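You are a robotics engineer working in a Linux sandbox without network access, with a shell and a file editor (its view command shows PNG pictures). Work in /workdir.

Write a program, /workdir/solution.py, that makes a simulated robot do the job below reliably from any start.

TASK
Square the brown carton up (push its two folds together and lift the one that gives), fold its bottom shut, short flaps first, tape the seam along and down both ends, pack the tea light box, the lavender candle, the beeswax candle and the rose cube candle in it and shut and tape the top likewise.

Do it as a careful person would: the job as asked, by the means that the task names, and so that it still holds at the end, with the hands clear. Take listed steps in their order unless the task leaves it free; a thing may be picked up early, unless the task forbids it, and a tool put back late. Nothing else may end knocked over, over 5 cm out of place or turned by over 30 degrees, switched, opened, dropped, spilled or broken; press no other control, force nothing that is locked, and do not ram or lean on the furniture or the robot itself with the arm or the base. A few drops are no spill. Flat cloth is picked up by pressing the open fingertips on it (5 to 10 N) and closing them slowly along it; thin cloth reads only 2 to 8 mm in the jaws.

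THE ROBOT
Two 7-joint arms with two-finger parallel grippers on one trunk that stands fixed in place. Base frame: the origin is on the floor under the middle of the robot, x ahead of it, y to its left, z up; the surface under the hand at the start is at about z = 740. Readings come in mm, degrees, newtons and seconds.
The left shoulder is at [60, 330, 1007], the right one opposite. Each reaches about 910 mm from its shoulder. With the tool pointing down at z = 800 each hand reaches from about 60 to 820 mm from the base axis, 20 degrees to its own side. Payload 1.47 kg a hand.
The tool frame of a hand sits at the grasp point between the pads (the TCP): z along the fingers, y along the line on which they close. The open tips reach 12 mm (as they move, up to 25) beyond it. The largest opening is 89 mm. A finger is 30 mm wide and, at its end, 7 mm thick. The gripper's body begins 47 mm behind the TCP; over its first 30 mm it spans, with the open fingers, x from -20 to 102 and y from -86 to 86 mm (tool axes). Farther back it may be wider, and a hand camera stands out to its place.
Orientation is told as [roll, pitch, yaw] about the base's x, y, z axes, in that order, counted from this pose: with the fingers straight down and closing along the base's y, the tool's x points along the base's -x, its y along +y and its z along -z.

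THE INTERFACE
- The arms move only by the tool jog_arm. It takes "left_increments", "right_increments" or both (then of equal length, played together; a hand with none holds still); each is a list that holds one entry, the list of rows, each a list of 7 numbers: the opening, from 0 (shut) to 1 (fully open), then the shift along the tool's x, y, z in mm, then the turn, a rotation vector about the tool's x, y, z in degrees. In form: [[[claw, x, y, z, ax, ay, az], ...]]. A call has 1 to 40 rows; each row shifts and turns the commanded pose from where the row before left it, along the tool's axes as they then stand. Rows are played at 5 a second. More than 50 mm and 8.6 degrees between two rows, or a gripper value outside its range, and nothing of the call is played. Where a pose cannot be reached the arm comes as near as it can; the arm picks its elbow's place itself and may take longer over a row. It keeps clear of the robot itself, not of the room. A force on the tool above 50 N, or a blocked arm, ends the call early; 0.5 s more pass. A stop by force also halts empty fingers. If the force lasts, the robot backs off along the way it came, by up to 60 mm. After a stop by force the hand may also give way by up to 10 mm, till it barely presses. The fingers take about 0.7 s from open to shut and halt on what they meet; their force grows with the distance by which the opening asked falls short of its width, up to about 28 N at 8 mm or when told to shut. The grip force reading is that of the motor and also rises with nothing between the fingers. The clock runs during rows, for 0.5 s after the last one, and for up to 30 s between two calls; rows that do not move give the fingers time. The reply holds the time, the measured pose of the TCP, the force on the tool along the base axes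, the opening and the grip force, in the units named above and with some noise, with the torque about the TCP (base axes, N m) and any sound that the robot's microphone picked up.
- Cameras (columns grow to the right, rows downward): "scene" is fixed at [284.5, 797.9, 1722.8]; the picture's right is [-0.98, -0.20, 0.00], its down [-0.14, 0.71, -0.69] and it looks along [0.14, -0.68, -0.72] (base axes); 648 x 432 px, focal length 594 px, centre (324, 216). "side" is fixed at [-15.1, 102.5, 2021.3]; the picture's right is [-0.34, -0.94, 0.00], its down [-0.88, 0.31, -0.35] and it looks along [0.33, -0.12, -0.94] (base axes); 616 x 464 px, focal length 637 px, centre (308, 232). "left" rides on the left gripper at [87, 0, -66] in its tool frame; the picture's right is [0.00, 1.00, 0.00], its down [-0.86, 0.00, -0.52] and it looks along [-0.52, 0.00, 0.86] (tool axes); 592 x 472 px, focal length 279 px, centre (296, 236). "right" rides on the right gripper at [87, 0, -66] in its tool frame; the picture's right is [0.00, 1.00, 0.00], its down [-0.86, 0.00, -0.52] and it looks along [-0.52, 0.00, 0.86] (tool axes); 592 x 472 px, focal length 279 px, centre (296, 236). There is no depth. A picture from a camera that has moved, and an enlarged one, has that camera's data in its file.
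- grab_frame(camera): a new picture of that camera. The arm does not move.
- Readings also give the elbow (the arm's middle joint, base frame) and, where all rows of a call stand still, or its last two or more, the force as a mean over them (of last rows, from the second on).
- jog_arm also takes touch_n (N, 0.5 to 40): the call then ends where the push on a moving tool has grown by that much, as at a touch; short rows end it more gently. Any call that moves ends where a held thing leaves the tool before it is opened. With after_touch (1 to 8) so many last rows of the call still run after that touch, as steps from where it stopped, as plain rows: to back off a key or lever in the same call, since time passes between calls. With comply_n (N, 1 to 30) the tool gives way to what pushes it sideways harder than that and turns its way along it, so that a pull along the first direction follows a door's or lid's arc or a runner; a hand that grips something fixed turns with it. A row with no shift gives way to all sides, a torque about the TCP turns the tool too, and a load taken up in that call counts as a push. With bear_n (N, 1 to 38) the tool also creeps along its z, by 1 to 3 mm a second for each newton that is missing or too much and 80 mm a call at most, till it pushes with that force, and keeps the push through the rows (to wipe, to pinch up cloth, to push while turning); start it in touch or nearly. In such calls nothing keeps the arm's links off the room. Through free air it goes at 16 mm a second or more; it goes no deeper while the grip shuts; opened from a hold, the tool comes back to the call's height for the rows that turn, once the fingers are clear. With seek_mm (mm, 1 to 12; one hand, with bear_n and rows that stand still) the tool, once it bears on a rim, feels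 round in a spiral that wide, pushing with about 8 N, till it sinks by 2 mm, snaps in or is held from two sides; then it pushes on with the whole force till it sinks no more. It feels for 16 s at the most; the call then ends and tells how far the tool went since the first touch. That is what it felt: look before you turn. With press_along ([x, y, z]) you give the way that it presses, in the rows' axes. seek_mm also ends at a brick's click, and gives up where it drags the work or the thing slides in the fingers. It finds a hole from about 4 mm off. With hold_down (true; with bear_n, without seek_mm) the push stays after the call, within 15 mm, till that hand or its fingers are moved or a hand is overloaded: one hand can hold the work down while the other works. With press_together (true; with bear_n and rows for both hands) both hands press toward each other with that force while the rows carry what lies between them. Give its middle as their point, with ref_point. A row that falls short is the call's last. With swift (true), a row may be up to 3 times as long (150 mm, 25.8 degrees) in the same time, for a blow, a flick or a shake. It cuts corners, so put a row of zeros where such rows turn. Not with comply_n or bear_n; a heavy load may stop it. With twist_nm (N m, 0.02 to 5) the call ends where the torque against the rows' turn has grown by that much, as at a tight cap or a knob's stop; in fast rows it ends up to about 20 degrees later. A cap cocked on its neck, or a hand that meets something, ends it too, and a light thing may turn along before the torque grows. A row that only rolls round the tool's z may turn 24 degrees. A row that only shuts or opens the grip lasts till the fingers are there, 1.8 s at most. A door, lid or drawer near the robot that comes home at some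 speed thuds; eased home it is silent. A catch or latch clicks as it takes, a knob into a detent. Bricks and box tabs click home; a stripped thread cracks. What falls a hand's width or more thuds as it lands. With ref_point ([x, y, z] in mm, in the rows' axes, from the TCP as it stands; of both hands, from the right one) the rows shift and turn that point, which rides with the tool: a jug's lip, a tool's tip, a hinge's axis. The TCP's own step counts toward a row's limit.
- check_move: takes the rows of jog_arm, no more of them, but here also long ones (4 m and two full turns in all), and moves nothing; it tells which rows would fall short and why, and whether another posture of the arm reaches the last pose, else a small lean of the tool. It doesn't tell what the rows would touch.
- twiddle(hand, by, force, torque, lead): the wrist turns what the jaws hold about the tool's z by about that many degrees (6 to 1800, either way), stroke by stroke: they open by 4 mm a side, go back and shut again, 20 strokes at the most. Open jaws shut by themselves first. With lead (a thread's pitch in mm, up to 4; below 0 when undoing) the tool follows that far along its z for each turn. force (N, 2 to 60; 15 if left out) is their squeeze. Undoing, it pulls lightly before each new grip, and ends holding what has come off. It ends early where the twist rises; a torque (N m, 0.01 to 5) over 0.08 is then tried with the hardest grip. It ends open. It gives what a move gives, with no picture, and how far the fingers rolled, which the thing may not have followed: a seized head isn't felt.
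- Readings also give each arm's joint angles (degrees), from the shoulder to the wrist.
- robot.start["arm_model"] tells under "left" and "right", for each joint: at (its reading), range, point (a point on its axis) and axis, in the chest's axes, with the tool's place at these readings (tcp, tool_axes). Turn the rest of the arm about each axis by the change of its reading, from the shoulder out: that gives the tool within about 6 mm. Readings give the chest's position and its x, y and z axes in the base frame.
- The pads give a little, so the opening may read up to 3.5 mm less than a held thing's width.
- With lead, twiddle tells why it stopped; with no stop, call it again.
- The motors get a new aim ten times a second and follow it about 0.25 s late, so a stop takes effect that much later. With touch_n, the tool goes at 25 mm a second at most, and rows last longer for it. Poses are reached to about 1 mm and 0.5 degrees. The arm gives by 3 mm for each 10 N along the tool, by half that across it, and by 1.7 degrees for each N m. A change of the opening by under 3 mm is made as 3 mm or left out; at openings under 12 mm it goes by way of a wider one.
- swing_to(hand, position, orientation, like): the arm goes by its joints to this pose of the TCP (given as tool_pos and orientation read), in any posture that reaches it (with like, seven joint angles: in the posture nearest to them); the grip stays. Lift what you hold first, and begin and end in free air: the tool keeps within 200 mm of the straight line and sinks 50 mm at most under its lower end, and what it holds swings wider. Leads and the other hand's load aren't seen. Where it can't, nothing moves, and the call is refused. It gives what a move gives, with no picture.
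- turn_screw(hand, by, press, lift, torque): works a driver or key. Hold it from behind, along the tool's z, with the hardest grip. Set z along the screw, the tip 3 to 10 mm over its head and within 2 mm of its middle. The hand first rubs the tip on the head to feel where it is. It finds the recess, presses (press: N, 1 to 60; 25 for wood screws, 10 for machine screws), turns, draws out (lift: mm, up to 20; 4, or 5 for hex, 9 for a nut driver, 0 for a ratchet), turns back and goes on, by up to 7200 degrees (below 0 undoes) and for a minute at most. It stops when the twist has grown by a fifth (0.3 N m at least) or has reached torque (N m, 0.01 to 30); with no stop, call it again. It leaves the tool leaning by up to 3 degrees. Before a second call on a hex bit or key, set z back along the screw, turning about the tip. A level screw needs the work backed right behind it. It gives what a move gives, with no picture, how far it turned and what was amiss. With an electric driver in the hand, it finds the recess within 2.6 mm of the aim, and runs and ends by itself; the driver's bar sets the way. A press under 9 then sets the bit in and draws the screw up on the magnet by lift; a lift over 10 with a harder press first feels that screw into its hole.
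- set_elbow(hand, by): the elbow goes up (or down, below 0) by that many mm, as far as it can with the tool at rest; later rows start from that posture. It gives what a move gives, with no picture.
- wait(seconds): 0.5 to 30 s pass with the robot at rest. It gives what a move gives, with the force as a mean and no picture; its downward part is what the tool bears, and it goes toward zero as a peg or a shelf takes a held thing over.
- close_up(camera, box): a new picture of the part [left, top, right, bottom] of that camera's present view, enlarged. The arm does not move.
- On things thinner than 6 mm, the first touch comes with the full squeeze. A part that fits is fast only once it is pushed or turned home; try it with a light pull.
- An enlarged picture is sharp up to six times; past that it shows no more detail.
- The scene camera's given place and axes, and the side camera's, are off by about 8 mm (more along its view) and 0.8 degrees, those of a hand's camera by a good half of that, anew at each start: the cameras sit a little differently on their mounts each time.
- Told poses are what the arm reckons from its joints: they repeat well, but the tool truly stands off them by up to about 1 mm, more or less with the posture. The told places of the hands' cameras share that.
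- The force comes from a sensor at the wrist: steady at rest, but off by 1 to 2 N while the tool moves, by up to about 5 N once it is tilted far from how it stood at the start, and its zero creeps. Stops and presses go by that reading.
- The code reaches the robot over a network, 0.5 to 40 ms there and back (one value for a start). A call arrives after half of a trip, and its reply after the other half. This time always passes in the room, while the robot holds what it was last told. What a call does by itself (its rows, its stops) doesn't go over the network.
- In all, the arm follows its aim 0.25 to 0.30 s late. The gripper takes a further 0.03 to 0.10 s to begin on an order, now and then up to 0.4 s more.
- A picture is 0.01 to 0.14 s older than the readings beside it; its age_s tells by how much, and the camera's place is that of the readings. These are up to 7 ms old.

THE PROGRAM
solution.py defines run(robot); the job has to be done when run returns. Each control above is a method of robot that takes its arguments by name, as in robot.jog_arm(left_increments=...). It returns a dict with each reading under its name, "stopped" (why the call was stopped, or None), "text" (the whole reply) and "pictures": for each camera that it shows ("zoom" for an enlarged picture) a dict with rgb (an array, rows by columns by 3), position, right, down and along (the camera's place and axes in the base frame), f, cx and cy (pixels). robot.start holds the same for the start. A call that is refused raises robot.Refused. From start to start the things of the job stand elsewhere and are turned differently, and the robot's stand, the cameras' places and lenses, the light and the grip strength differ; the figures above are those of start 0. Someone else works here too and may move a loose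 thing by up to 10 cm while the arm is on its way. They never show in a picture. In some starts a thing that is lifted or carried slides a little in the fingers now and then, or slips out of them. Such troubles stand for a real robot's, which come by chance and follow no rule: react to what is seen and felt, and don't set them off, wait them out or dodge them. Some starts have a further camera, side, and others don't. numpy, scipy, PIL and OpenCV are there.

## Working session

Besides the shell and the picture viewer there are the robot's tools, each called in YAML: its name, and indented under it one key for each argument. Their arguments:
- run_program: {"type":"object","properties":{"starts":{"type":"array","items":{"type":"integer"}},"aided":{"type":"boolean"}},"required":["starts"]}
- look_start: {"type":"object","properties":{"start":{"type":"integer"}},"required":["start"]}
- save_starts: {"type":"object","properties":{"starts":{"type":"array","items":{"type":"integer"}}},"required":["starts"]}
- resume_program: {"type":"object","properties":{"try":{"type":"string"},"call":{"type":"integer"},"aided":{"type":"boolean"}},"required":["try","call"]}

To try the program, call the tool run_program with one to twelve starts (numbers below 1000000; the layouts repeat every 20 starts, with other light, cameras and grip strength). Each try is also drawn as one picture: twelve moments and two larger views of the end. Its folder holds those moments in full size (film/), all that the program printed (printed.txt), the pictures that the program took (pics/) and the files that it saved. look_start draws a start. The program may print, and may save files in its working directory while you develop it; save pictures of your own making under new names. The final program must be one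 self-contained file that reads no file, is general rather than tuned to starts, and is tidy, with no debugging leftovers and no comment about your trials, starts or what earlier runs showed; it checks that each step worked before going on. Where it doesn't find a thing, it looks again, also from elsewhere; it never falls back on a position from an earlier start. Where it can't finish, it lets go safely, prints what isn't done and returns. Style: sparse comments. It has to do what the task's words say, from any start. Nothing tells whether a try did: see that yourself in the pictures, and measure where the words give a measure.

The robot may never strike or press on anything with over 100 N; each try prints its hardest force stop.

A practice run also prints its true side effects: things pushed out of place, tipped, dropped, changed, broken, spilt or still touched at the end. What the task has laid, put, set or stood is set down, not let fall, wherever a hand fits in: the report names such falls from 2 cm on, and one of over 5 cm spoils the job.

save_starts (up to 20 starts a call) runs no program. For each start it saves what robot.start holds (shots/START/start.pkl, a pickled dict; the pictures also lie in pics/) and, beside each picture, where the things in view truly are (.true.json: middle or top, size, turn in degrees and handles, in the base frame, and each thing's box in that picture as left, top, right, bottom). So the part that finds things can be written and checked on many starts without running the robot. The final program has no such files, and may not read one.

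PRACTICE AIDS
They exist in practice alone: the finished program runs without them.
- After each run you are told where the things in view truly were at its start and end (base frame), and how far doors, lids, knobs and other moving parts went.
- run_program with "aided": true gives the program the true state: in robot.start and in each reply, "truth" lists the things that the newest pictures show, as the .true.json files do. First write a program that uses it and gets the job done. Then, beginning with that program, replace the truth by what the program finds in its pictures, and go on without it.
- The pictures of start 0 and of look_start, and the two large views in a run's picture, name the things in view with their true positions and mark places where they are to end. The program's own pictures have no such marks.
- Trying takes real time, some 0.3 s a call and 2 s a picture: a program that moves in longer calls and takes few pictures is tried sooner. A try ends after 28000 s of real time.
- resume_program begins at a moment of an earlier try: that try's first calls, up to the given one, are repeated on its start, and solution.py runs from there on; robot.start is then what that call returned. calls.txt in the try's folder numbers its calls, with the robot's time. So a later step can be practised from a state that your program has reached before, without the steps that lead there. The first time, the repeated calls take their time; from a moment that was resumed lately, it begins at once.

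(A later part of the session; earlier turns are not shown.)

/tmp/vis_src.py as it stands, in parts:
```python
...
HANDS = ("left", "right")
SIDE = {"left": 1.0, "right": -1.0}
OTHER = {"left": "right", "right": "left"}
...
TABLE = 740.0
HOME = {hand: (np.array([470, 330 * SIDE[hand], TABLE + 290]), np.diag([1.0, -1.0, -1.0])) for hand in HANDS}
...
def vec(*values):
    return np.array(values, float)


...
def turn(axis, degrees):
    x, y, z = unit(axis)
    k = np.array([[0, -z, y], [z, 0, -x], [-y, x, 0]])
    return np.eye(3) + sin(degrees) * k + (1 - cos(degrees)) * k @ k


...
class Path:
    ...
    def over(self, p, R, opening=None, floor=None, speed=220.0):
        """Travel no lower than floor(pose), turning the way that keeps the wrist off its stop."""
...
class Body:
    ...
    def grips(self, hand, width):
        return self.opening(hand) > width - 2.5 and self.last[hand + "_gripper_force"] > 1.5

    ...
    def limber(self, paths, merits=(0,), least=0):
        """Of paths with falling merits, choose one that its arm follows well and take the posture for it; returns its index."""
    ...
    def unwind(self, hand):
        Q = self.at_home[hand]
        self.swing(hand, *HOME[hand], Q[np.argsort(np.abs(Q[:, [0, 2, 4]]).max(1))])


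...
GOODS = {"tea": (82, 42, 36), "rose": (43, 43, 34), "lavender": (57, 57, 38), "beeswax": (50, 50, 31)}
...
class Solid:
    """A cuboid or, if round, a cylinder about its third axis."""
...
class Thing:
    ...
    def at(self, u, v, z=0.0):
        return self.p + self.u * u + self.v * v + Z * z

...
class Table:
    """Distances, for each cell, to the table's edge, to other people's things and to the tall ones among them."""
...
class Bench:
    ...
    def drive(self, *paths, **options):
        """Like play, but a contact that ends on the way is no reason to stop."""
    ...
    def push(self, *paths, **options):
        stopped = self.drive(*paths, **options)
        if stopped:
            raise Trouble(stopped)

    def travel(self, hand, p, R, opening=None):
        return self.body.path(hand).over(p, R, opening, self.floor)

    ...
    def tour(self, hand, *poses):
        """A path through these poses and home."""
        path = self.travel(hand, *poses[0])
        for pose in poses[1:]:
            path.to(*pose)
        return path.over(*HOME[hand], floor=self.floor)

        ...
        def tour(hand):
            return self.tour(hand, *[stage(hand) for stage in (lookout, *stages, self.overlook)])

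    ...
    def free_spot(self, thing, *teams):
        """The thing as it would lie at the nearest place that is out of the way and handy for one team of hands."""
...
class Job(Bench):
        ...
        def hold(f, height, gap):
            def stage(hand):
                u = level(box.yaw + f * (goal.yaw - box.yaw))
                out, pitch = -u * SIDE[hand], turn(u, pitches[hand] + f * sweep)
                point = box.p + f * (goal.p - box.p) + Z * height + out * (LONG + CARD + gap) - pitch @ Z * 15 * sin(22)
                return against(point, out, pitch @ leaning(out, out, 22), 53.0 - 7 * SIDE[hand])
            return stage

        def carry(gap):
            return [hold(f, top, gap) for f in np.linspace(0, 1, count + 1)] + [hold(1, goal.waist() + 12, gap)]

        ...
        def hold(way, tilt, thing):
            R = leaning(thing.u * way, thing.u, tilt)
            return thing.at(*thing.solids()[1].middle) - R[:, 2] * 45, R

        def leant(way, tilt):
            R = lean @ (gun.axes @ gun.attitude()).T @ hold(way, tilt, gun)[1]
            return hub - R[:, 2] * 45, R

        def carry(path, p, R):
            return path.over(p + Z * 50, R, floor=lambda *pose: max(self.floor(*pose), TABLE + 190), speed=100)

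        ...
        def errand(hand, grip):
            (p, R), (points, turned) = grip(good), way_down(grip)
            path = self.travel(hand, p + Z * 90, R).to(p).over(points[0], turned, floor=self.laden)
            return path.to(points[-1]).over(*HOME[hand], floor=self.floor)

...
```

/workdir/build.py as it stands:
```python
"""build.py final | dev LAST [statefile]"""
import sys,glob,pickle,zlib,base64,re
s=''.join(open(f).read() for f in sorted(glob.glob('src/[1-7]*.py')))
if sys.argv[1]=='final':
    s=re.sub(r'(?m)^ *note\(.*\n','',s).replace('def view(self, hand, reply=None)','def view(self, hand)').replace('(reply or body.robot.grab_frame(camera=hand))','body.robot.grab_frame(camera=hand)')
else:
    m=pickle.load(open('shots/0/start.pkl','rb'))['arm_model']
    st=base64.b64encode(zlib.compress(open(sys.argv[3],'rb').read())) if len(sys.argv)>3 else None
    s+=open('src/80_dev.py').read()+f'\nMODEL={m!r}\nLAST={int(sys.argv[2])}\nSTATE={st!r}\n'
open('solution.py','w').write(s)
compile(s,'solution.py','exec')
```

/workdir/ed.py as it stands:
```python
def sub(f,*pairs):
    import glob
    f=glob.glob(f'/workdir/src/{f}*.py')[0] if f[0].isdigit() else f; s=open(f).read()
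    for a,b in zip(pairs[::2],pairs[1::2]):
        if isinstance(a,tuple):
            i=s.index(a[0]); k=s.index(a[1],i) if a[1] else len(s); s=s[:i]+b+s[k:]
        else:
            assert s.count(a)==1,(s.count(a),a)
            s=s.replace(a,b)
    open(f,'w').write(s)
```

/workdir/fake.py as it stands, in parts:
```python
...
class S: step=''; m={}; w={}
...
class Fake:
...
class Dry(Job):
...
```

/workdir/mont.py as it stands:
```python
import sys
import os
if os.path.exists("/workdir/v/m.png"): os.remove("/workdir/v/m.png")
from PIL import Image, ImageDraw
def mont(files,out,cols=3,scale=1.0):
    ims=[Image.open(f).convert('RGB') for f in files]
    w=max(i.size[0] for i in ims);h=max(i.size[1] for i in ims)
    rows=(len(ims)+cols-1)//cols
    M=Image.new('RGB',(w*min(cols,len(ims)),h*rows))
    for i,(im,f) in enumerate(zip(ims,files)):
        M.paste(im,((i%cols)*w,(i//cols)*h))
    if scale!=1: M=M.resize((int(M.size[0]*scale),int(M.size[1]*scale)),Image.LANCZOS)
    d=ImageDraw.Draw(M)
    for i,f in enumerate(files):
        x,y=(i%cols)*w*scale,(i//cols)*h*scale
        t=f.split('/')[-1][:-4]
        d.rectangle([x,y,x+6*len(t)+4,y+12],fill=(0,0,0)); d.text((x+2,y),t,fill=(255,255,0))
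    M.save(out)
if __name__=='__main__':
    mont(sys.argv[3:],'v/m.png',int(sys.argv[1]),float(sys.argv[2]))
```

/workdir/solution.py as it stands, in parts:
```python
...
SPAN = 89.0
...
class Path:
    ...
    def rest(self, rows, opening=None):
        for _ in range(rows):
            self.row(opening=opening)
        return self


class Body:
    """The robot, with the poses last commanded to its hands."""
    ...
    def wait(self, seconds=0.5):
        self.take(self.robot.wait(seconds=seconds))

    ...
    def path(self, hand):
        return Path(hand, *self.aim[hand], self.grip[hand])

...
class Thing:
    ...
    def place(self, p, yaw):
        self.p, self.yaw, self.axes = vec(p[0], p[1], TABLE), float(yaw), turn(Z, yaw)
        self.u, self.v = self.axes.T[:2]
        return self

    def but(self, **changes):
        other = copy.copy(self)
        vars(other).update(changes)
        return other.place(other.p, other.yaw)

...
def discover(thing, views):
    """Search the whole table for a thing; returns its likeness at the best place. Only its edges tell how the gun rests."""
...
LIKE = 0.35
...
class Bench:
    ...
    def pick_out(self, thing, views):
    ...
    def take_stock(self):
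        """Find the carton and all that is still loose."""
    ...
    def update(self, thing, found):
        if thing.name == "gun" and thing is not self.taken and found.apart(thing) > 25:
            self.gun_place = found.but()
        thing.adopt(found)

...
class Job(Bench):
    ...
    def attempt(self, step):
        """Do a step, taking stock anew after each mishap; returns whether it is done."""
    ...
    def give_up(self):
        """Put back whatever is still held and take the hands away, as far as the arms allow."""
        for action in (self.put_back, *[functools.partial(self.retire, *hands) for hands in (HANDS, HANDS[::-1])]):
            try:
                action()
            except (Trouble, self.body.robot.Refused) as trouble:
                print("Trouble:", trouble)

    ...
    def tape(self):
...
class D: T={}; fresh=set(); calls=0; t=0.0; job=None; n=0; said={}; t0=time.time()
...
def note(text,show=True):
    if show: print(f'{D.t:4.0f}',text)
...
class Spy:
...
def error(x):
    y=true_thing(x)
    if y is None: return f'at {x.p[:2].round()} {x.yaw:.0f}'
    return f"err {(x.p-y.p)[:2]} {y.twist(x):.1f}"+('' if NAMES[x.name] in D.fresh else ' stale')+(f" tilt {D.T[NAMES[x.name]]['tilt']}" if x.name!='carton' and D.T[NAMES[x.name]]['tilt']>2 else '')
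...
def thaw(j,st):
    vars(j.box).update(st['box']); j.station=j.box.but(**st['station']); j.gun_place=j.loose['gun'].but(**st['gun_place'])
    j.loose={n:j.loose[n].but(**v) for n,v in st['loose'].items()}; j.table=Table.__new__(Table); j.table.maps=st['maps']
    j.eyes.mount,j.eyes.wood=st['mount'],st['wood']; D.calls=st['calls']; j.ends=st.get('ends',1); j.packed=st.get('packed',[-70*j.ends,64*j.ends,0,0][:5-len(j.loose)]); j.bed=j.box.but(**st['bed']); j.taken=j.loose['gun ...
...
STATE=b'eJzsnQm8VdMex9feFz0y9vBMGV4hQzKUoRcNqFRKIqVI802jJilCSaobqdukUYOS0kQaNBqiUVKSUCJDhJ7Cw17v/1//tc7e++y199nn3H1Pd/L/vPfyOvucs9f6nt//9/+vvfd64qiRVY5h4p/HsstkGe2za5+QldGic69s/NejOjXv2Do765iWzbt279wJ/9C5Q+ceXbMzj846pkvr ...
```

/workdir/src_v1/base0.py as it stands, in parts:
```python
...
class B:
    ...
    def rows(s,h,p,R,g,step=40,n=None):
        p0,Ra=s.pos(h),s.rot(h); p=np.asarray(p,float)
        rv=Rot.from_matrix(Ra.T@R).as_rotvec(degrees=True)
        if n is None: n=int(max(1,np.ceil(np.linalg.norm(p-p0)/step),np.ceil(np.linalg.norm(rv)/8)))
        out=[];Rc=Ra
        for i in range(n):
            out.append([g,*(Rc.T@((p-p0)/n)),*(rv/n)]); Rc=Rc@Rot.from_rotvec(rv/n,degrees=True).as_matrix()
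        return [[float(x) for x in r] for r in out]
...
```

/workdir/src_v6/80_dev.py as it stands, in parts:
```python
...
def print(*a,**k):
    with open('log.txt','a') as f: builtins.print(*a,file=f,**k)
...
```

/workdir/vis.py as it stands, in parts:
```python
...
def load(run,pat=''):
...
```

```bash
cd /workdir && grep -B4 -A6 "gun has slipped" runs/058_start76/log.txt | cut -c1-200; cat runs/060_start1011/printed.txt; grep -h -B2 "has slipped" runs/05*/log.txt | grep -v "^--" | cut -c1-150 | head -40; cat fault.py | head -50
```

```text
1075   cut [102.5 -46.1  41.7] ['snap']
1102 gun grip [43.7  1.1 29. ] 37.2 0.22 1.00 155
1102    true grip resid [-0.3  1.5  1.2] [array([-0.3,  0.9,  2.6])]
1104 STOP jog_arm stopped in row 5 (right hand): the held thing left the tool; the commanded pose is now the measured one
Trouble: the gun has slipped out of the fingers
1127 found carton [81.8] err [ 0.2 -0.4] 0.2
1127 found gun [85.5] err [-3.7  0.6] -1.5 stale
1141 see gun 0.87 3 err [ 1.3 -0.5] 0.0
1154 glide [-25.3   8.3   5.9  90.2  29.   73.5 -77.8] [  80.9  -68.4  -65.9  134.2  -80.8   33.3 -142.2] 14
1161 gun grip [46.9  0.5 30.5] 29.6 0.28 1.00 153
1161    true grip resid [-0.6  0.9 -0.2] [array([-0.7,  0.5,  2.2])]
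--
1270 STOP jog_arm stopped in row 5 (right hand): the force on the tool passed its limit at 50 N (the readings are from after the stop); th
Trouble: stopped in row 5 (right hand): the force on the tool passed its limit at 50 N (the readings are from after the stop); the commanded pose is now the measured one
1275 REACH right hand out of reach, approached as far as the arm can: row 10 (row 10: the arm is stretched; short by 19.0 mm and 0.0 degrees)
1276 SHORT [('right', ([ 808.6, -385.6,  829. ]), ([  0.7,  -2.1, 196.4]), ([-0.5,  1.5, -0.3]), ([-14.5,  61.8,   8.5,  21.2,  20.3,  82.5, -63.7]), ([0.2, 0.1, 4.1]))] 30/30
Trouble: the gun has slipped out of the fingers
1277 GAVE UP tape the top
1278 END C[570, -74, 792] y-70 t90 Lt=90 Rt=90  real 1355 cpu 50
Trouble: the beeswax has slipped out of the fingers
Trouble: the gun has slipped out of the fingers
The carton is packed and taped.
 830 see lavender 0.92 4 err [-0.3 -1.3] 0.0
 838 STOP jog_arm stopped in row 8 (left hand): the held thing left the tool; the commanded pose is now the measured one
Trouble: the lavender has slipped out of the fingers
 795 see lavender 0.92 1 err [0. 1.] 0.0
 804 STOP jog_arm stopped in row 8 (left hand): the held thing left the tool; the commanded pose is now the measured one
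Trouble: the lavender has slipped out of the fingers
 214 see tea 0.84 1 err [-0.6  0.9] 0.0
 223 STOP jog_arm stopped in row 8 (right hand): the held thing left the tool; the commanded pose is now the measured one
Trouble: the tea has slipped out of the fingers
 729 see tea 0.86 0 err [-1.   0.4] 0.2
 738 STOP jog_arm stopped in row 8 (right hand): the held thing left the tool; the commanded pose is now the measured one
Trouble: the tea has slipped out of the fingers
 903 see beeswax 0.71 1 err [-1.5 -0.4] 0.0
 912 STOP jog_arm stopped in row 7 (left hand): the held thing left the tool; the commanded pose is now the measured one
Trouble: the beeswax has slipped out of the fingers
 780 see lavender 0.90 2 err [ 0.1 -0.5] 0.0
 788 STOP jog_arm stopped in row 7 (left hand): the held thing left the tool; the commanded pose is now the measured one
Trouble: the lavender has slipped out of the fingers
  79 see tea 0.85 1 err [-0.5 -1.5] -0.2
  87 STOP jog_arm stopped in row 7 (left hand): the held thing left the tool; the commanded pose is now the measured one
Trouble: the tea has slipped out of the fingers
 821 STOP jog_arm stopped in row 5 (left hand): the held thing left the tool; the commanded pose is now the measured one
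 821 HEARD {'thud'}
Trouble: the beeswax has slipped out of the fingers
1102    true grip resid [-0.3  1.5  1.2] [array([-0.3,  0.9,  2.6])]
1104 STOP jog_arm stopped in row 5 (right hand): the held thing left the tool; the commanded pose is now the measured one
Trouble: the gun has slipped out of the fingers
1275 REACH right hand out of reach, approached as far as the arm can: row 10 (row 10: the arm is stretched; short by 19.0 mm and 0.0 degrees)
1276 SHORT [('right', ([ 808.6, -385.6,  829. ]), ([  0.7,  -2.1, 196.4]), ([-0.5,  1.5, -0.3]), ([-14.5,  61.8,   8.5,  21.2,  20.3,  82.5, -63.7]), 
Trouble: the gun has slipped out of the fingers
 644 see tea 0.90 2 err [ 0.2 -1.1] 0.0
 665 FAULT drop
Trouble: the tea has slipped out of the fingers
 746 HEARD {'thud'}
 748 FAULT drop
Trouble: the beeswax has slipped out of the fingers

_touch=Bench.touch_down
FAULTS={'tea':45,'beeswax':80}
def _faulty(s,hand,force,*points,beyond=0.0):
    if hand in s.held and s.taken.name in FAULTS and not s.box.gap(points[-1]):
        b=s.body; h=FAULTS.pop(s.taken.name); w=s.held[hand]
        b.play(b.path(hand).to(vec(*points[0][:2],points[-1][2]+h),speed=60).rest(1))
        b.play(b.path(hand).rest(5,w+9)); b.play(b.path(hand).rest(5,w-4)); note('FAULT drop')
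    return _touch(s,hand,force,*points,beyond=beyond)
Bench.touch_down=_faulty
_put=Job.put_gun; N=[0]
def _put2(s,place):
    N[0]+=1
    if N[0]==1: raise Trouble('FAULT aloft')
    return _put(s,place)
Job.put_gun=_put2
```

```bash
cd /workdir && python3 - <<'E'
from ed import sub
sub('30',
('''    def pick_out(self''','''    def take_stock'''),
'''    def pick_out(self, thing, views):
        """Find a thing in the likeliest of the shapes that it may have now; returns whether it is found."""
        changes = [{"rest": rest} for rest in RESTS] if thing.name == "gun" else [{}] + self.doubts * (thing is self.box)
        shapes, scores = [thing.but(**change) for change in changes], []
        for shape in shapes:
            if thing is self.box or max(scores, default=0) < 2 * LIKE:
                scores.append(discover(shape, views))
        found = shapes[np.argmax(scores)]
        note(f"found {thing.name} {np.array(scores) * 100} {error(found)}", self.table or max(scores) < 0.55)
        if max(scores) > LIKE:
            self.update(thing, found)
            vars(thing).update(vars(found.place(thing.p, thing.yaw)))
        return max(scores) > LIKE

''')
E
cat > drops.py <<'E'

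_play=Body.play; PLAN=[]
def _drop(s,*paths,**o):
    st=[f.name for f in traceback.extract_stack()]
    if PLAN and D.job.held and 'tape' in st and D.job.taken.name=='gun':
        where,row,wide=PLAN[0]
        if st[-5]==where or (where=='run_seam' and where in st):
            PLAN.pop(0); P=paths[0]; row=min(row,len(P.rows)-2)
            P.rows=P.rows[:row]+[(p,R,wide/SPAN) for p,R,_ in P.rows[row:row+3]]; P.p,P.R,P.grip=P.rows[-1]
            _play(s,P); s.wait(1); _play(s,s.path('right').rest(4,0))
            t=D.T['red tape gun']; note(f"#### DROP {where} {row} {t['centre']} {t['yaw']} {t['tilt']} {'red tape gun' in D.fresh}"); return 'left the tool'
    return _play(s,*paths,**o)
Body.play=_drop
def run(robot):
    j=D.job=Job(Spy(robot)); thaw(j,pickle.loads(zlib.decompress(base64.b64decode(STATE))))
    try:
        j.take_stock()
        for f in FAULTS:
            PLAN.append(f)
            if not j.attempt(lambda: PLAN and j.tape()): note('GAVE UP'); j.give_up(); break
            t=D.T['red tape gun']; note(f"#### BACK {t['centre']} {t['yaw']} {t['tilt']} call {D.calls}")
    except Exception as e:
        note(f'CRASH {e!r} {[(f.name,f.lineno) for f in traceback.extract_tb(e.__traceback__)]}')
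E
python3 build.py dev 99 lay/slip3012.pkl && cat drops.py >> solution.py && echo "FAULTS=[('tape',0,24),('tape',2,30),('run_seam',5,30),('tape',1,22),('run_seam',7,24),('tape',4,24),('run_seam',3,24)]" >> solution.py && python3 -m py_compile solution.py && echo ok
```

```text
ok
```

resume_program:
  try: "068_start3012"
  call: 468
  aided: true

```text
start 3012: the program ran to its end; ended at 1631 s after 364 calls; force stops 0; side effects: none; picture: runs/072_start3012/film.png
truly, at the start (base frame, mm): brown carton middle [423.0, -54.0, 742.0], turned -72.0 degrees; tea light box middle [394.0, 127.0, 758.0], turned -94.0 degrees; brown carton inside top [380.0, -68.0, 808.0], turned -72.0 degrees; lavender candle middle [264.0, 124.0, 760.0], turned -158.0 degrees; beeswax candle middle [597.0, 126.0, 757.0], turned -44.0 degrees; rose cube candle middle [610.0, -4.0, 758.0], turned 154.0 degrees; brown carton back wall middle [463.0, -177.0, 750.0], turned to 178.0 degrees (shut 90.0, open 0.0); brown carton back bottom flap middle [384.0, -204.0, 750.0], turned to 0.0 degrees (shut 90.0, open 0.0); brown carton right wall middle [473.0, -206.0, 744.0], turned to 2.0 degrees (shut 90.0, open 0.0); brown carton right bottom flap middle [397.0, -231.0, 744.0], turned to -0.0 degrees (shut 90.0, open 0.0); brown carton back top flap middle [543.0, -151.0, 750.0], turned to 0.0 degrees (shut 90.0, open 0.0); brown carton right top flap middle [549.0, -181.0, 744.0], turned to -0.0 degrees (shut 90.0, open 0.0); brown carton front bottom flap middle [343.0, -80.0, 742.0], turned to 0.0 degrees (shut 90.0, open 0.0); brown carton left wall middle [413.0, -25.0, 748.0], turned to 2.0 degrees (shut 90.0, open 0.0); brown carton left bottom flap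 middle [337.0, -51.0, 748.0], turned to 0.0 degrees (shut 90.0, open 0.0); brown carton front top flap middle [502.0, -28.0, 742.0], turned to 0.0 degrees (shut 90.0, open 0.0)
truly, at the end (base frame, mm): brown carton middle [540.0, -78.0, 792.0], turned -79.0 degrees; tea light box middle [466.0, -30.0, 765.0], turned -166.0 degrees; lavender candle middle [507.0, -96.0, 766.0], turned 155.0 degrees; rose cube candle middle [488.0, -163.0, 765.0], turned -166.0 degrees; red tape gun middle [470.0, -247.0, 817.0], turned 27.0 degrees; brown carton right top flap middle [487.0, -154.0, 840.0], turned to 88.3 degrees (shut 90.0, open 0.0); brown carton right wall middle [494.0, -187.0, 792.0], turned to 89.0 degrees (shut 90.0, open 0.0); brown carton back top flap middle [429.0, -102.0, 870.0], turned to 37.1 degrees (shut 90.0, open 0.0); brown carton front top flap middle [519.0, -82.0, 868.0], turned to 40.6 degrees (shut 90.0, open 0.0); brown carton back wall middle [409.0, -106.0, 792.0], turned to 91.0 degrees (shut 90.0, open 0.0); brown carton right bottom flap middle [487.0, -154.0, 745.0], turned to 89.7 degrees (shut 90.0, open 0.0); brown carton left top flap middle [462.0, -29.0, 840.0], turned to 87.8 degrees (shut 90.0, open 0.0); brown wax sponge middle [518.0, -561.0, 747.0], turned 0.0 degrees; brown carton back bottom flap middle [442.0, -99.0, 742.0], turned to 90.0 degrees (shut 90.0, open 0.0); brown carton front bottom flap middle [507.0, -84.0, 742.0], turned to 90.0 degrees (shut 90.0, open 0.0); yellow wax sponge middle [360.0, -561.0, 747.0], turned 0.0 degrees
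truly, parts that move: brown carton back wall turns from 90 (shut) to 0 (open) degrees: 178 at the start, 91 to 178 on the way, 91 at the end; brown carton back bottom flap turns from 90 (shut) to 0 (open) degrees: 0 at the start, 0 to 90.1 on the way, 90 at the end; brown carton right wall turns from 90 (shut) to 0 (open) degrees: 2 at the start, 2 to 89 on the way, 89 at the end; brown carton right bottom flap turns from 90 (shut) to 0 (open) degrees: -0 at the start, -0 to 89.7 on the way, 89.7 at the end; brown carton back top flap turns from 90 (shut) to 0 (open) degrees: 0 at the start, 0 to 90.4 on the way, 37.1 at the end; brown carton right top flap turns from 90 (shut) to 0 (open) degrees: -0 at the start, -0 to 90.2 on the way, 88.3 at the end; brown carton front bottom flap turns from 90 (shut) to 0 (open) degrees: 0 at the start, 0 to 90.1 on the way, 90 at the end; brown carton left wall turns from 90 (shut) to 0 (open) degrees: 2 at the start, 2 to 89 on the way, 89 at the end
```

```bash
cd /workdir; cut -c1-150 runs/072_start3012/log.txt | grep -E "####|Trouble|found gun|GAVE|CRASH|HEARD|STOP" | grep -v "has slipped" | head -50; python3 mont.py 3 0.7 $(ls runs/072_start3012/v*scan_right.png | tail -4 | head -3)
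```

```text
 979 found gun [19.7 23.6 64.  47.9 17.8] err [ 2.7 15.2] 0.2 tilt 90
1048 found gun [83.9] err [-0.3 -0.3] -0.8
1078 #### DROP tape 0 [511.0, -465.0, 786.0] 4.0 90 True
1103 found gun [23.3 36.2 64.2 50.4 20.7] err [ 0.8 15.8] 0.2 tilt 90
1174 found gun [82.] err [-0.2 -1. ] -0.2
1174 #### BACK [517.0, -423.0, 769.0] 2.0 0 call 120
1200 HEARD {'thud'}
1203 #### DROP tape 2 [495.0, -437.0, 786.0] 24.0 90 True
1228 found gun [19.7 32.  61.9 52.2 25.2] err [-5.9 17.2] -1.0 tilt 90
1298 found gun [82.8] err [-0.5 -0.2] -0.8
1298 #### BACK [520.0, -423.0, 769.0] -2.0 0 call 190
1356 HEARD {'thud'}
1359 #### DROP run_seam 5 [549.0, -305.0, 879.0] 109.0 90 True
1406 found gun [ 7.9 18.4 26.4 30.6 34.6] err [7.9 7.3] 14.0 tilt 90
1429 found gun [10.3 18.4 28.6 33.6 48.6] err [15.7 12.5] 10.2 tilt 90
Trouble: the gun is not where it was
1472 found gun [12.6 16.3 28.8 30.8 46.5] err [22.1 15.2] 10.2 tilt 90
Trouble: the gun is not where it was
1515 found gun [13.6 18.7 27.7 31.  46.5] err [22.5 15.2] 10.5 tilt 90
Trouble: the gun is not where it was
1556 found gun [15.1 28.3 26.6 30.6 46.4] err [22.9 15.2] 10.8 tilt 90
Trouble: the gun is not where it was
1600 found gun [12.3 19.1 28.3 31.  44.2] err [38.5 16. ] 15.5 tilt 90
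Trouble: the gun is not where it was
1624 GAVE UP
```

View /workdir/v/m.png

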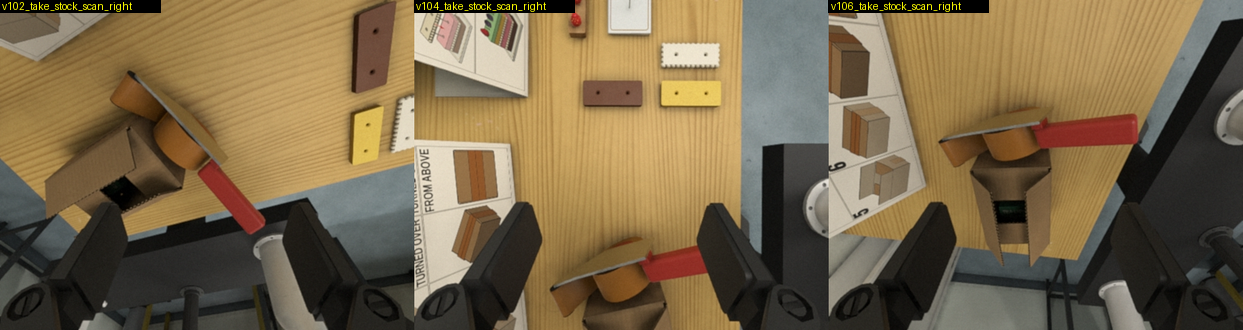

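```bash
cd /workdir; python3 build.py dev 10 lay/miss3017.pkl && wc -l solution.py
```

```text
2135 solution.py
```

resume_program:
  try: "068_start3017"
  call: 394
  aided: true

```text
start 3017: the program ran to its end; ended at 901 s after 64 calls; force stops 0; side effects: none; picture: runs/073_start3017/film.png
truly, at the start (base frame, mm): brown carton middle [385.0, 28.0, 742.0], turned -102.0 degrees; tea light box middle [573.0, -32.0, 758.0], turned 152.0 degrees; brown carton inside top [341.0, 38.0, 808.0], turned -102.0 degrees; lavender candle middle [260.0, 151.0, 760.0], turned 150.0 degrees; beeswax candle middle [258.0, 250.0, 757.0], turned -64.0 degrees; rose cube candle middle [572.0, 156.0, 758.0], turned -141.0 degrees; brown carton back wall middle [357.0, -99.0, 750.0], turned to 178.0 degrees (shut 90.0, open 0.0); brown carton back top flap middle [439.0, -117.0, 750.0], turned to 0.0 degrees (shut 90.0, open 0.0); brown carton right wall middle [351.0, -128.0, 744.0], turned to 2.0 degrees (shut 90.0, open 0.0); brown carton left wall middle [391.0, 58.0, 748.0], turned to 2.0 degrees (shut 90.0, open 0.0); brown carton back bottom flap middle [275.0, -81.0, 750.0], turned to 0.0 degrees (shut 90.0, open 0.0); brown carton right top flap middle [429.0, -145.0, 744.0], turned to -0.0 degrees (shut 90.0, open 0.0); brown carton front top flap middle [467.0, 10.0, 742.0], turned to 0.0 degrees (shut 90.0, open 0.0); brown carton left top flap middle [469.0, 41.0, 748.0], turned to 0.0 degrees (shut 90.0, open 0.0); brown carton right bottom flap middle [273.0, -111.0, 744.0], turned to -0.0 degrees (shut 90.0, open 0.0); brown carton front bottom flap middle [303.0, 46.0, 742.0], turned to 0.0 degrees (shut 90.0, open 0.0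)
truly, at the end (base frame, mm): brown carton middle [528.0, -81.0, 792.0], turned -71.0 degrees; tea light box middle [496.0, -166.0, 765.0], turned -161.0 degrees; brown carton inside top [465.0, -103.0, 748.0], turned -71.0 degrees; lavender candle middle [493.0, -94.0, 764.0], turned 140.0 degrees; beeswax candle middle [434.0, -120.0, 761.0], turned -77.0 degrees; rose cube candle middle [440.0, -49.0, 765.0], turned -160.0 degrees; brown carton right top flap middle [497.0, -195.0, 872.0], turned to 0.0 degrees (shut 90.0, open 0.0); brown carton right wall middle [497.0, -195.0, 792.0], turned to 89.4 degrees (shut 90.0, open 0.0); red tape gun middle [535.0, -334.0, 769.0], turned -6.0 degrees; brown carton back top flap middle [372.0, -137.0, 849.0], turned to -78.9 degrees (shut 90.0, open 0.0); brown wax sponge middle [468.0, -461.0, 747.0], turned 0.0 degrees; brown carton back wall middle [402.0, -127.0, 792.0], turned to 90.6 degrees (shut 90.0, open 0.0); brown carton front top flap middle [558.0, -71.0, 852.0], turned to -73.7 degrees (shut 90.0, open 0.0); brown carton right bottom flap middle [486.0, -164.0, 746.0], turned to 89.9 degrees (shut 90.0, open 0.0); yellow wax sponge middle [310.0, -461.0, 747.0], turned 0.0 degrees; brown carton left top flap middle [433.0, -13.0, 872.0], turned to 0.0 degrees (shut 90.0, open 0.0)
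truly, parts that move: brown carton back wall turns from 90 (shut) to 0 (open) degrees: 178 at the start, 46.6 to 178 on the way, 90.6 at the end; brown carton back top flap turns from 90 (shut) to 0 (open) degrees: 0 at the start, -132.3 to 3.3 on the way, -78.9 at the end; brown carton right wall turns from 90 (shut) to 0 (open) degrees: 2 at the start, 2 to 133.4 on the way, 89.4 at the end; brown carton left wall turns from 90 (shut) to 0 (open) degrees: 2 at the start, 2 to 133.4 on the way, 89.4 at the end; brown carton back bottom flap turns from 90 (shut) to 0 (open) degrees: 0 at the start, 0 to 90.4 on the way, 90.3 at the end; brown carton right top flap turns from 90 (shut) to 0 (open) degrees: -0 at the start, -0 to -0 on the way, 0 at the end; brown carton front top flap turns from 90 (shut) to 0 (open) degrees: 0 at the start, -124.1 to 1.8 on the way, -73.7 at the end; brown carton left top flap turns from 90 (shut) to 0 (open) degrees: 0 at the start, 0 to 0 on the way, 0 at the end
```

```bash
cd /workdir; python3 - <<'E'
from ed import sub
sub('30',
('''    def retire(self, *hands):''','''        for hand in hands:
            self.body.unwind(hand)

    def gather'''),
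'''    def has_made_way(self, hand):
        offset = self.body.aim[hand][0] - HOME[hand][0]
        return offset[1] * SIDE[hand] > 5 and abs(offset[2]) < 10

    def retire(self, *hands):
        """Take hands home, the higher one first unless it has made way; by the joints from where they get no further."""
        for hand in sorted(hands, key=lambda hand: (self.has_made_way(hand), -self.body.aim[hand][0][2])):
            self.drive(self.travel(hand, *HOME[hand]).rest(1))
''',
'''            self.retire(OTHER[hand])
''','''            if not self.has_made_way(OTHER[hand]):
                self.retire(OTHER[hand])
''')
sub('40',
'''        for action in (self.put_back, *[functools.partial(self.retire, *hands) for hands in (HANDS, HANDS[::-1])]):''',
'''        for action in (self.put_back, functools.partial(self.retire, *HANDS)):''',
'''        def carry(path, p, R):
            return path.over(p + Z * 50, R, floor=lambda *pose: max(self.floor(*pose), TABLE + 190), speed=100)

''','''        def errand(way, tilt):
            p, R = hold(way, tilt, gun)
            return self.tour("right", (p + Z * 90, R), (p, R), (p + Z * 90, R), leant(way, tilt))

        def floor(p, R):
            return max(self.floor(p, R), TABLE + 190)

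''',
'''        errands = (self.tour("right", (p + Z * 90, R), (p, R), (p + Z * 90, R), leant(*grip)) for grip in grips for p, R in [hold(*grip, gun)])
        grip = grips[body.limber(errands, [0] * len(grips))]
''','''        grip = grips[body.limber(itertools.starmap(errand, grips), [0] * len(grips))]
''',
'''self.push(carry(body.path("right"), p, R).rest(2))''','''self.push(body.path("right").over(p + Z * 50, R, floor=floor, speed=100).rest(2))''')
E
cat > gunfall.py <<'E'
"""dry run of lay_gun_flat/restore_gun from fallen poses: gunfall.py layout seed count"""
import sys
A=sys.argv[1:]; sys.argv=['x']
exec(open('fake.py').read()); V=False
def note(*a): pass
def setup(n):
    maps,T=pickle.load(open(f'lay/{n%20}.pkl','rb'))
    r=S.r=Fake(n); j=r.j=Dry(r); j.T=T; L=T.get('carton leaflet',dict(yaw=0,centre=(3000,0,0))); A=turn(Z,L['yaw'])
    r.leaf=Solid(vec(*L['centre'])-A[:,1]*28,(420,6,297),A@turn(X,-27))
    def init(s,views,things): s.maps=maps
    Table.__init__=init; j.take_stock(); j.box=j.station.but(shear=90,pitch=-90,bottom=(45,90,45,90))
    for k in GOODS: del j.loose[k]
    return r,j
rng=np.random.default_rng(int(A[1]))
for n in eval(A[0]):
  for k in range(int(A[2])):
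    r,j=setup(n); g=j.loose['gun']; g.rest=RESTS[(2,2,3,4,1)[k%5]]
    try: h=j.free_spot(j.gun_place,['right'])
    except Trouble: h=g
    c,yaw=h.at(93+rng.uniform(-30,30),rng.uniform(-70,0)),h.yaw+rng.uniform(-1,1)*(25 if k==0 else 180)
    g.place(c,yaw); g.place(g.at(-93.3,0),yaw); S.m={}
    def ts(): j.retire('right'); g.rest=UPRIGHT
    f=g.rest; j.gun_askew=lambda: False; j.take_stock=ts; td=j.touch_down; j.touch_down=lambda h,f,*p,beyond=0: td(h,f,*p)
    try: (j.lay_gun_flat if f in ON_EDGE else j.restore_gun)(); res='ok'
    except Trouble as e: res=str(e)
    print(n,f[:2],int(yaw),res,{k:int(v) for k,v in S.m.items() if v<15},end='; ',flush=True)
  print()
E
export OMP_NUM_THREADS=1; (python3 gunfall.py "[16,13,6,0]" 1 5 > /tmp/a 2>&1 & python3 gunfall.py "[17,7,5,18]" 2 5 > /tmp/b 2>&1; wait; cat /tmp/a /tmp/b)
```

```text
16 (90, -7) 19 ok {}; 16 (90, -7) 9 out of the arms' reach {}; 16 (-90, -22) 55 out of the arms' reach {}; 16 (-90, 49) 51 out of the arms' reach {}; 16 (180, 0) -33 out of the arms' reach {}; 
13 (90, -7) -14 ok {}; 13 (90, -7) 80 ok {}; 13 (-90, -22) 163 ok {}; 13 (-90, 49) 4 ok {}; 13 (180, 0) 159 ok {}; 
6 (90, -7) 6 ok {}; 6 (90, -7) 150 ok {}; 6 (-90, -22) -14 ok {}; 6 (-90, 49) 126 out of the arms' reach {}; 6 (180, 0) 122 ok {'right': 12}; 
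0 (90, -7) 21 ok {}; 0 (90, -7) 74 ok {}; 0 (-90, -22) 117 ok {}; 0 (-90, 49) 136 out of the arms' reach {}; 0 (180, 0) -1 ok {}; 
17 (90, -7) 8 ok {}; 17 (90, -7) 75 ok {}; 17 (-90, -22) -88 ok {'leaf': 14}; 17 (-90, 49) -132 ok {}; 17 (180, 0) -34 ok {}; 
7 (90, -7) 11 ok {}; 7 (90, -7) -53 ok {}; 7 (-90, -22) 101 ok {}; 7 (-90, 49) -8 ok {}; 7 (180, 0) -140 ok {}; 
5 (90, -7) 4 ok {}; 5 (90, -7) -37 ok {}; 5 (-90, -22) 126 ok {}; 5 (-90, 49) 36 ok {}; 5 (180, 0) 65 ok {'right': 14}; 
18 (90, -7) -5 ok {}; 18 (90, -7) 81 ok {}; 18 (-90, -22) 129 ok {}; 18 (-90, 49) 42 ok {}; 18 (180, 0) -100 ok {}; 
```

```bash
cd /workdir && python3 - <<'E'
from ed import sub
sub('40',
'''        edge = -42 if gun.rest[0] > 0 else 82
''','''        edge, width = (-42, 49) if gun.rest[0] > 0 else (82, 53)
''',
'''.middle) - R[:, 2] * 45, R''','''.middle) - R[:, 2] * 47, R''',
'''hub - R[:, 2] * 45, R''','''hub - R[:, 2] * 47, R''',
'''[(1, 0), (-1, 0), (1, -20)] if''','''[(1, 0), (-1, 0), (1, -15), (1, -28)] if''',
'''functools.partial(hold, *grip), 49, 20)''','''functools.partial(hold, *grip), width, 20)''')
E
export OMP_NUM_THREADS=1; python3 gunfall.py "[16]" 1 3; python3 build.py final && cp solution.py old/final_074.py && rm -rf src_v7 && cp -r src src_v7 && grep -nE "note\(|truth|pickle" solution.py; grep -n "def lay_gun_flat" -A38 solution.py
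```

```text
16 (90, -7) 19 ok {}; 16 (90, -7) 9 ok {}; 16 (-90, -22) 55 out of the arms' reach {}; 
1695:    def lay_gun_flat(self):
1696-        """Take a gun that has fallen on its edge by its roll, and lean it over onto its plate."""
1697-        body, gun, place = self.body, self.loose["gun"], self.free_spot(self.gun_place, ["right"])
1698-        lean = place.axes @ turn(X, 0.6 * gun.rest[0])
1699-        edge, width = (-42, 49) if gun.rest[0] > 0 else (82, 53)
1700-        hub = place.at(0, edge) + lean @ (HUB - Y * edge)
1701-
1702-        def hold(way, tilt, thing):
1703-            R = leaning(thing.u * way, thing.u, tilt)
1704-            return thing.at(*thing.solids()[1].middle) - R[:, 2] * 47, R
1705-
1706-        def leant(way, tilt):
1707-            R = lean @ (gun.axes @ gun.attitude()).T @ hold(way, tilt, gun)[1]
1708-            return hub - R[:, 2] * 47, R
1709-
1710-        def errand(way, tilt):
1711-            p, R = hold(way, tilt, gun)
1712-            return self.tour("right", (p + Z * 90, R), (p, R), (p + Z * 90, R), leant(way, tilt))
1713-
1714-        def floor(p, R):
1715-            return max(self.floor(p, R), TABLE + 190)
1716-
1717-        grips = [(1, 0), (-1, 0), (1, -15), (1, -28)] if gun.rest[1] < 0 else [(1, 30), (1, 15)]
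1718-        self.park(*HANDS)
1719-        body.unwind("left")
1720-        grip = grips[body.limber(itertools.starmap(errand, grips), [0] * len(grips))]
1721-        self.grasp("right", gun, functools.partial(hold, *grip), width, 20)
1722-        p, R = leant(*grip)
1723-        self.push(body.path("right").over(p + Z * 50, R, floor=floor, speed=100).rest(2))
1724-        self.touch_down("right", 3, p, beyond=15)
1725-        self.release("right", SPAN)
1726-        self.take_stock()
1727-        if gun.rest in ON_EDGE:
1728-            raise Trouble("the tape gun still stands on its edge")
1729-
1730-    def restore_gun(self):
1731-        """Hang a fallen gun from the fingertips, in which it swivels, stand it on its nose and lay it down as it was."""
1732-        body, gun, place = self.body, self.loose["gun"], self.free_spot(self.gun_place, ["right"])
1733-        tilts, shallow, ahead = (0, -10, -20, 20), 13, place.u * cos(gun.rest[0])
```

run_program:
  starts: [4000,4001,4002,4003,4004,4005,4006,4007,4008,4009]

```text
start 4000: the program ran to its end; ended at 1200 s after 597 calls; force stops 0; side effects: none; picture: runs/074_start4000/film.png
truly, at the start (base frame, mm): brown carton middle [312.0, -43.0, 742.0], turned -71.0 degrees; tea light box middle [384.0, 156.0, 758.0], turned 3.0 degrees; brown carton inside top [270.0, -58.0, 808.0], turned -71.0 degrees; lavender candle middle [266.0, 120.0, 760.0], turned -69.0 degrees; beeswax candle middle [494.0, 144.0, 757.0], turned -33.0 degrees; rose cube candle middle [551.0, 45.0, 758.0], turned -173.0 degrees; brown carton back top flap middle [434.0, -137.0, 750.0], turned to 0.0 degrees (shut 90.0, open 0.0); brown carton back wall middle [355.0, -165.0, 750.0], turned to 178.0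 degrees (shut 90.0, open 0.0); brown carton front top flap middle [391.0, -15.0, 742.0], turned to 0.0 degrees (shut 90.0, open 0.0); brown carton left top flap middle [378.0, 12.0, 748.0], turned to 0.0 degrees (shut 90.0, open 0.0); brown carton left wall middle [302.0, -14.0, 748.0], turned to 2.0 degrees (shut 90.0, open 0.0); brown carton back bottom flap middle [276.0, -193.0, 750.0], turned to 0.0 degrees (shut 90.0, open 0.0); red tape gun middle [428.0, -337.0, 769.0], turned 9.0 degrees; brown carton front bottom flap middle [233.0, -71.0, 742.0], turned to 0.0 degrees (shut 90.0, open 0.0); brown carton left bottom flap middle [227.0, -41.0, 748.0], turned to 0.0 degrees (shut 90.0, open 0.0); carton leaflet middle [772.0, -50.0, 873.0], turned -90.0 degrees
truly, at the end (base frame, mm): brown carton middle [529.0, -73.0, 792.0], turned -70.0 degrees; tea light box middle [451.0, -31.0, 765.0], turned 20.0 degrees; brown carton inside top [466.0, -95.0, 748.0], turned -70.0 degrees; lavender candle middle [497.0, -87.0, 763.0], turned -109.0 degrees; beeswax candle middle [436.0, -106.0, 761.0], turned -12.0 degrees; rose cube candle middle [485.0, -157.0, 765.0], turned -159.0 degrees; brown carton right top flap middle [488.0, -157.0, 839.0], turned to 90.8 degrees (shut 90.0, open 0.0); red tape gun middle [429.0, -336.0, 769.0], turned 9.0 degrees; brown carton right wall middle [499.0, -188.0, 792.0], turned to 88.7 degrees (shut 90.0, open 0.0); brown carton back top flap middle [435.0, -109.0, 843.0], turned to 90.4 degrees (shut 90.0, open 0.0); brown carton front top flap middle [498.0, -84.0, 843.0], turned to 90.4 degrees (shut 90.0, open 0.0); brown carton back wall middle [404.0, -121.0, 792.0], turned to 91.3 degrees (shut 90.0, open 0.0);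 brown wax sponge middle [468.0, -511.0, 747.0], turned 0.0 degrees; brown carton left top flap middle [445.0, -37.0, 839.0], turned to 90.6 degrees (shut 90.0, open 0.0); brown carton back bottom flap middle [435.0, -109.0, 742.0], turned to 90.0 degrees (shut 90.0, open 0.0); yellow wax sponge middle [310.0, -511.0, 747.0], turned 0.0 degrees
truly, parts that move: brown carton back top flap turns from 90 (shut) to 0 (open) degrees: 0 at the start, -131.5 to 90.5 on the way, 90.4 at the end; brown carton back wall turns from 90 (shut) to 0 (open) degrees: 178 at the start, 46.3 to 178 on the way, 91.3 at the end; brown carton front top flap turns from 90 (shut) to 0 (open) degrees: 0 at the start, -121.4 to 90.4 on the way, 90.4 at the end; brown carton left top flap turns from 90 (shut) to 0 (open) degrees: 0 at the start, 0 to 146.5 on the way, 90.6 at the end; brown carton left wall turns from 90 (shut) to 0 (open) degrees: 2 at the start, 2 to 133.7 on the way, 88.7 at the end; brown carton back bottom flap turns from 90 (shut) to 0 (open) degrees: 0 at the start, 0 to 90.4 on the way, 90 at the end; brown carton front bottom flap turns from 90 (shut) to 0 (open) degrees: 0 at the start, 0 to 90.5 on the way, 90 at the end; brown carton left bottom flap turns from 90 (shut) to 0 (open) degrees: 0 at the start, 0 to 148.4 on the way, 89.7 at the end
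Trouble: the lavender is not between the fingers
The carton is packed and taped.

start 4001: the program ran to its end; ended at 1197 s after 602 calls; force stops 0; side effects: none; picture: runs/074_start4001/film.png
truly, at the start (base frame, mm): brown carton middle [350.0, -180.0, 742.0], turned -72.0 degrees; tea light box middle [424.0, 60.0, 758.0], turned 86.0 degrees; brown carton inside top [308.0, -195.0, 808.0], turned -72.0 degrees; lavender candle middle [321.0, 58.0, 760.0], turned 32.0 degrees; beeswax candle middle [540.0, 35.0, 757.0], turned -78.0 degrees; rose cube candle middle [517.0, -103.0, 758.0], turned -167.0 degrees; brown carton left top flap middle [416.0, -127.0, 748.0], turned to 0.0 degrees (shut 90.0, open 0.0); brown carton front top flap middle [430.0, -154.0, 742.0], turned to 0.0 degrees (shut 90.0, open 0.0); brown carton left wall middle [341.0, -152.0, 748.0], turned to 2.0 degrees (shut 90.0, open 0.0); brown carton back wall middle [391.0, -304.0, 750.0], turned to 178.0 degrees (shut 90.0, open 0.0); brown carton back bottom flap middle [312.0, -330.0, 750.0], turned to 0.0 degrees (shut 90.0, open 0.0); brown carton right wall middle [401.0, -332.0, 744.0], turned to 2.0 degrees (shut 90.0, open 0.0); brown carton back top flap middle [471.0, -277.0, 750.0], turned to 0.0 degrees (shut 90.0, open 0.0); brown carton right bottom flap middle [325.0, -358.0, 744.0], turned to -0.0 degrees (shut 90.0, open 0.0); brown carton right top flap middle [477.0, -307.0, 744.0], turned to -0.0 degrees (shut 90.0, open 0.0); brown carton front bottom flap middle [271.0, -207.0, 742.0], turned to 0.0 degrees (shut 90.0, open 0.0)
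truly, at the end (base frame, mm): brown carton middle [529.0, -133.0, 792.0], turned -70.0 degrees; tea light box middle [450.0, -89.0, 765.0], turned -160.0 degrees; brown carton inside top [466.0, -156.0, 748.0], turned -70.0 degrees; lavender candle middle [495.0, -148.0, 764.0], turned 51.0 degrees; beeswax candle middle [433.0, -163.0, 761.0], turned -58.0 degrees; rose cube candle middle [483.0, -217.0, 765.0], turned -160.0 degrees; brown carton right top flap middle [488.0, -216.0, 839.0], turned to 90.4 degrees (shut 90.0, open 0.0); brown carton back top flap middle [434.0, -168.0, 843.0], turned to 90.4 degrees (shut 90.0, open 0.0); brown carton right wall middle [499.0, -247.0, 792.0], turned to 89.7 degrees (shut 90.0, open 0.0); brown carton front top flap middle [497.0, -144.0, 843.0], turned to 90.4 degrees (shut 90.0, open 0.0); brown carton back wall middle [403.0, -179.0, 792.0], turned to 90.3 degrees (shut 90.0, open 0.0); red tape gun middle [425.0, -460.0, 769.0], turned 2.0 degrees; brown carton left top flap middle [444.0, -96.0, 839.0], turned to 90.4 degrees (shut 90.0, open 0.0); carton leaflet middle [733.0, -282.0, 873.0], turned -90.0 degrees; brown carton back bottom flap middle [434.0, -168.0, 742.0], turned to 90.0 degrees (shut 90.0, open 0.0); brown carton front bottom flap middle [497.0, -144.0, 742.0], turned to 90.0 degrees (shut 90.0, open 0.0)
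truly, parts that move: brown carton left top flap turns from 90 (shut) to 0 (open) degrees: 0 at the start, 0 to 146.5 on the way, 90.4 at the end; brown carton front top flap turns from 90 (shut) to 0 (open) degrees: 0 at the start, -124.1 to 90.4 on the way, 90.4 at the end; brown carton left wall turns from 90 (shut) to 0 (open) degrees: 2 at the start, 2 to 134 on the way, 89.7 at the end; brown carton back wall turns from 90 (shut) to 0 (open) degrees: 178 at the start, 46 to 178 on the way, 90.3 at the end; brown carton back bottom flap turns from 90 (shut) to 0 (open) degrees: 0 at the start, 0 to 90.5 on the way, 90 at the end; brown carton right wall turns from 90 (shut) to 0 (open) degrees: 2 at the start, 2 to 134 on the way, 89.7 at the end; brown carton back top flap turns from 90 (shut) to 0 (open) degrees: 0 at the start, -131.2 to 90.4 on the way, 90.4 at the end; brown carton right bottom flap turns from 90 (shut) to 0 (open) degrees: -0 at the start, -0 to 148.5 on the way, 89.7 at the end
The carton is packed and taped.

start 4002: the program ran to its end; ended at 1012 s after 493 calls; force stops 0; side effects: none; picture: runs/074_start4002/film.png
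truly, at the start (base frame, mm): brown carton middle [465.0, -122.0, 742.0], turned -75.0 degrees; tea light box middle [551.0, 100.0, 758.0], turned 15.0 degrees; brown carton inside top [422.0, -134.0, 808.0], turned -75.0 degrees; lavender candle middle [387.0, 97.0, 760.0], turned -112.0 degrees; beeswax candle middle [655.0, -40.0, 757.0], turned 179.0 degrees; rose cube candle middle [705.0, 53.0, 758.0], turned -119.0 degrees; brown carton left bottom flap middle [380.0, -114.0, 748.0], turned to 0.0 degrees (shut 90.0, open 0.0); brown carton front bottom flap middle [384.0, -144.0, 742.0], turned to 0.0 degrees (shut 90.0, open 0.0); brown carton left wall middle [458.0, -93.0, 748.0], turned to 2.0 degrees (shut 90.0, open 0.0); brown carton back bottom flap middle [418.0, -270.0, 750.0], turned to 0.0 degrees (shut 90.0, open 0.0); brown carton back wall middle [499.0, -248.0, 750.0], turned to 178.0 degrees (shut 90.0, open 0.0); brown carton left top flap middle [535.0, -72.0, 748.0], turned to 0.0 degrees (shut 90.0, open 0.0); brown carton front top flap middle [546.0, -100.0, 742.0], turned to 0.0 degrees (shut 90.0, open 0.0); brown carton back top flap middle [580.0, -226.0, 750.0], turned to 0.0 degrees (shut 90.0, open 0.0); red tape gun middle [532.0, -406.0, 769.0], turned 0.0 degrees
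truly, at the end (base frame, mm): brown carton middle [549.0, -124.0, 792.0], turned -69.0 degrees; tea light box middle [470.0, -82.0, 765.0], turned 21.0 degrees; brown carton inside top [487.0, -147.0, 748.0], turned -69.0 degrees; lavender candle middle [514.0, -140.0, 763.0], turned -91.0 degrees; beeswax candle middle [456.0, -154.0, 761.0], turned -158.0 degrees; rose cube candle middle [501.0, -211.0, 765.0], turned -70.0 degrees; brown carton right top flap middle [509.0, -207.0, 839.0], turned to 90.9 degrees (shut 90.0, open 0.0); brown carton back top flap middle [456.0, -160.0, 843.0], turned to 90.4 degrees (shut 90.0, open 0.0); brown carton right wall middle [521.0, -238.0, 792.0], turned to 89.4 degrees (shut 90.0, open 0.0); brown carton front top flap middle [518.0, -135.0, 843.0], turned to 90.4 degrees (shut 90.0, open 0.0); red tape gun middle [532.0, -405.0, 769.0], turned -1.0 degrees; brown carton back wall middle [425.0, -172.0, 792.0], turned to 90.6 degrees (shut 90.0, open 0.0); brown carton left top flap middle [464.0, -88.0, 839.0], turned to 91.1 degrees (shut 90.0, open 0.0); brown carton back bottom flap middle [456.0, -160.0, 742.0], turned to 90.0 degrees (shut 90.0, open 0.0); brown carton front bottom flap middle [518.0, -135.0, 742.0], turned to 90.0 degrees (shut 90.0, open 0.0); brown carton left wall middle [452.0, -57.0, 792.0], turned to 89.4 degrees (shut 90.0, open 0.0)
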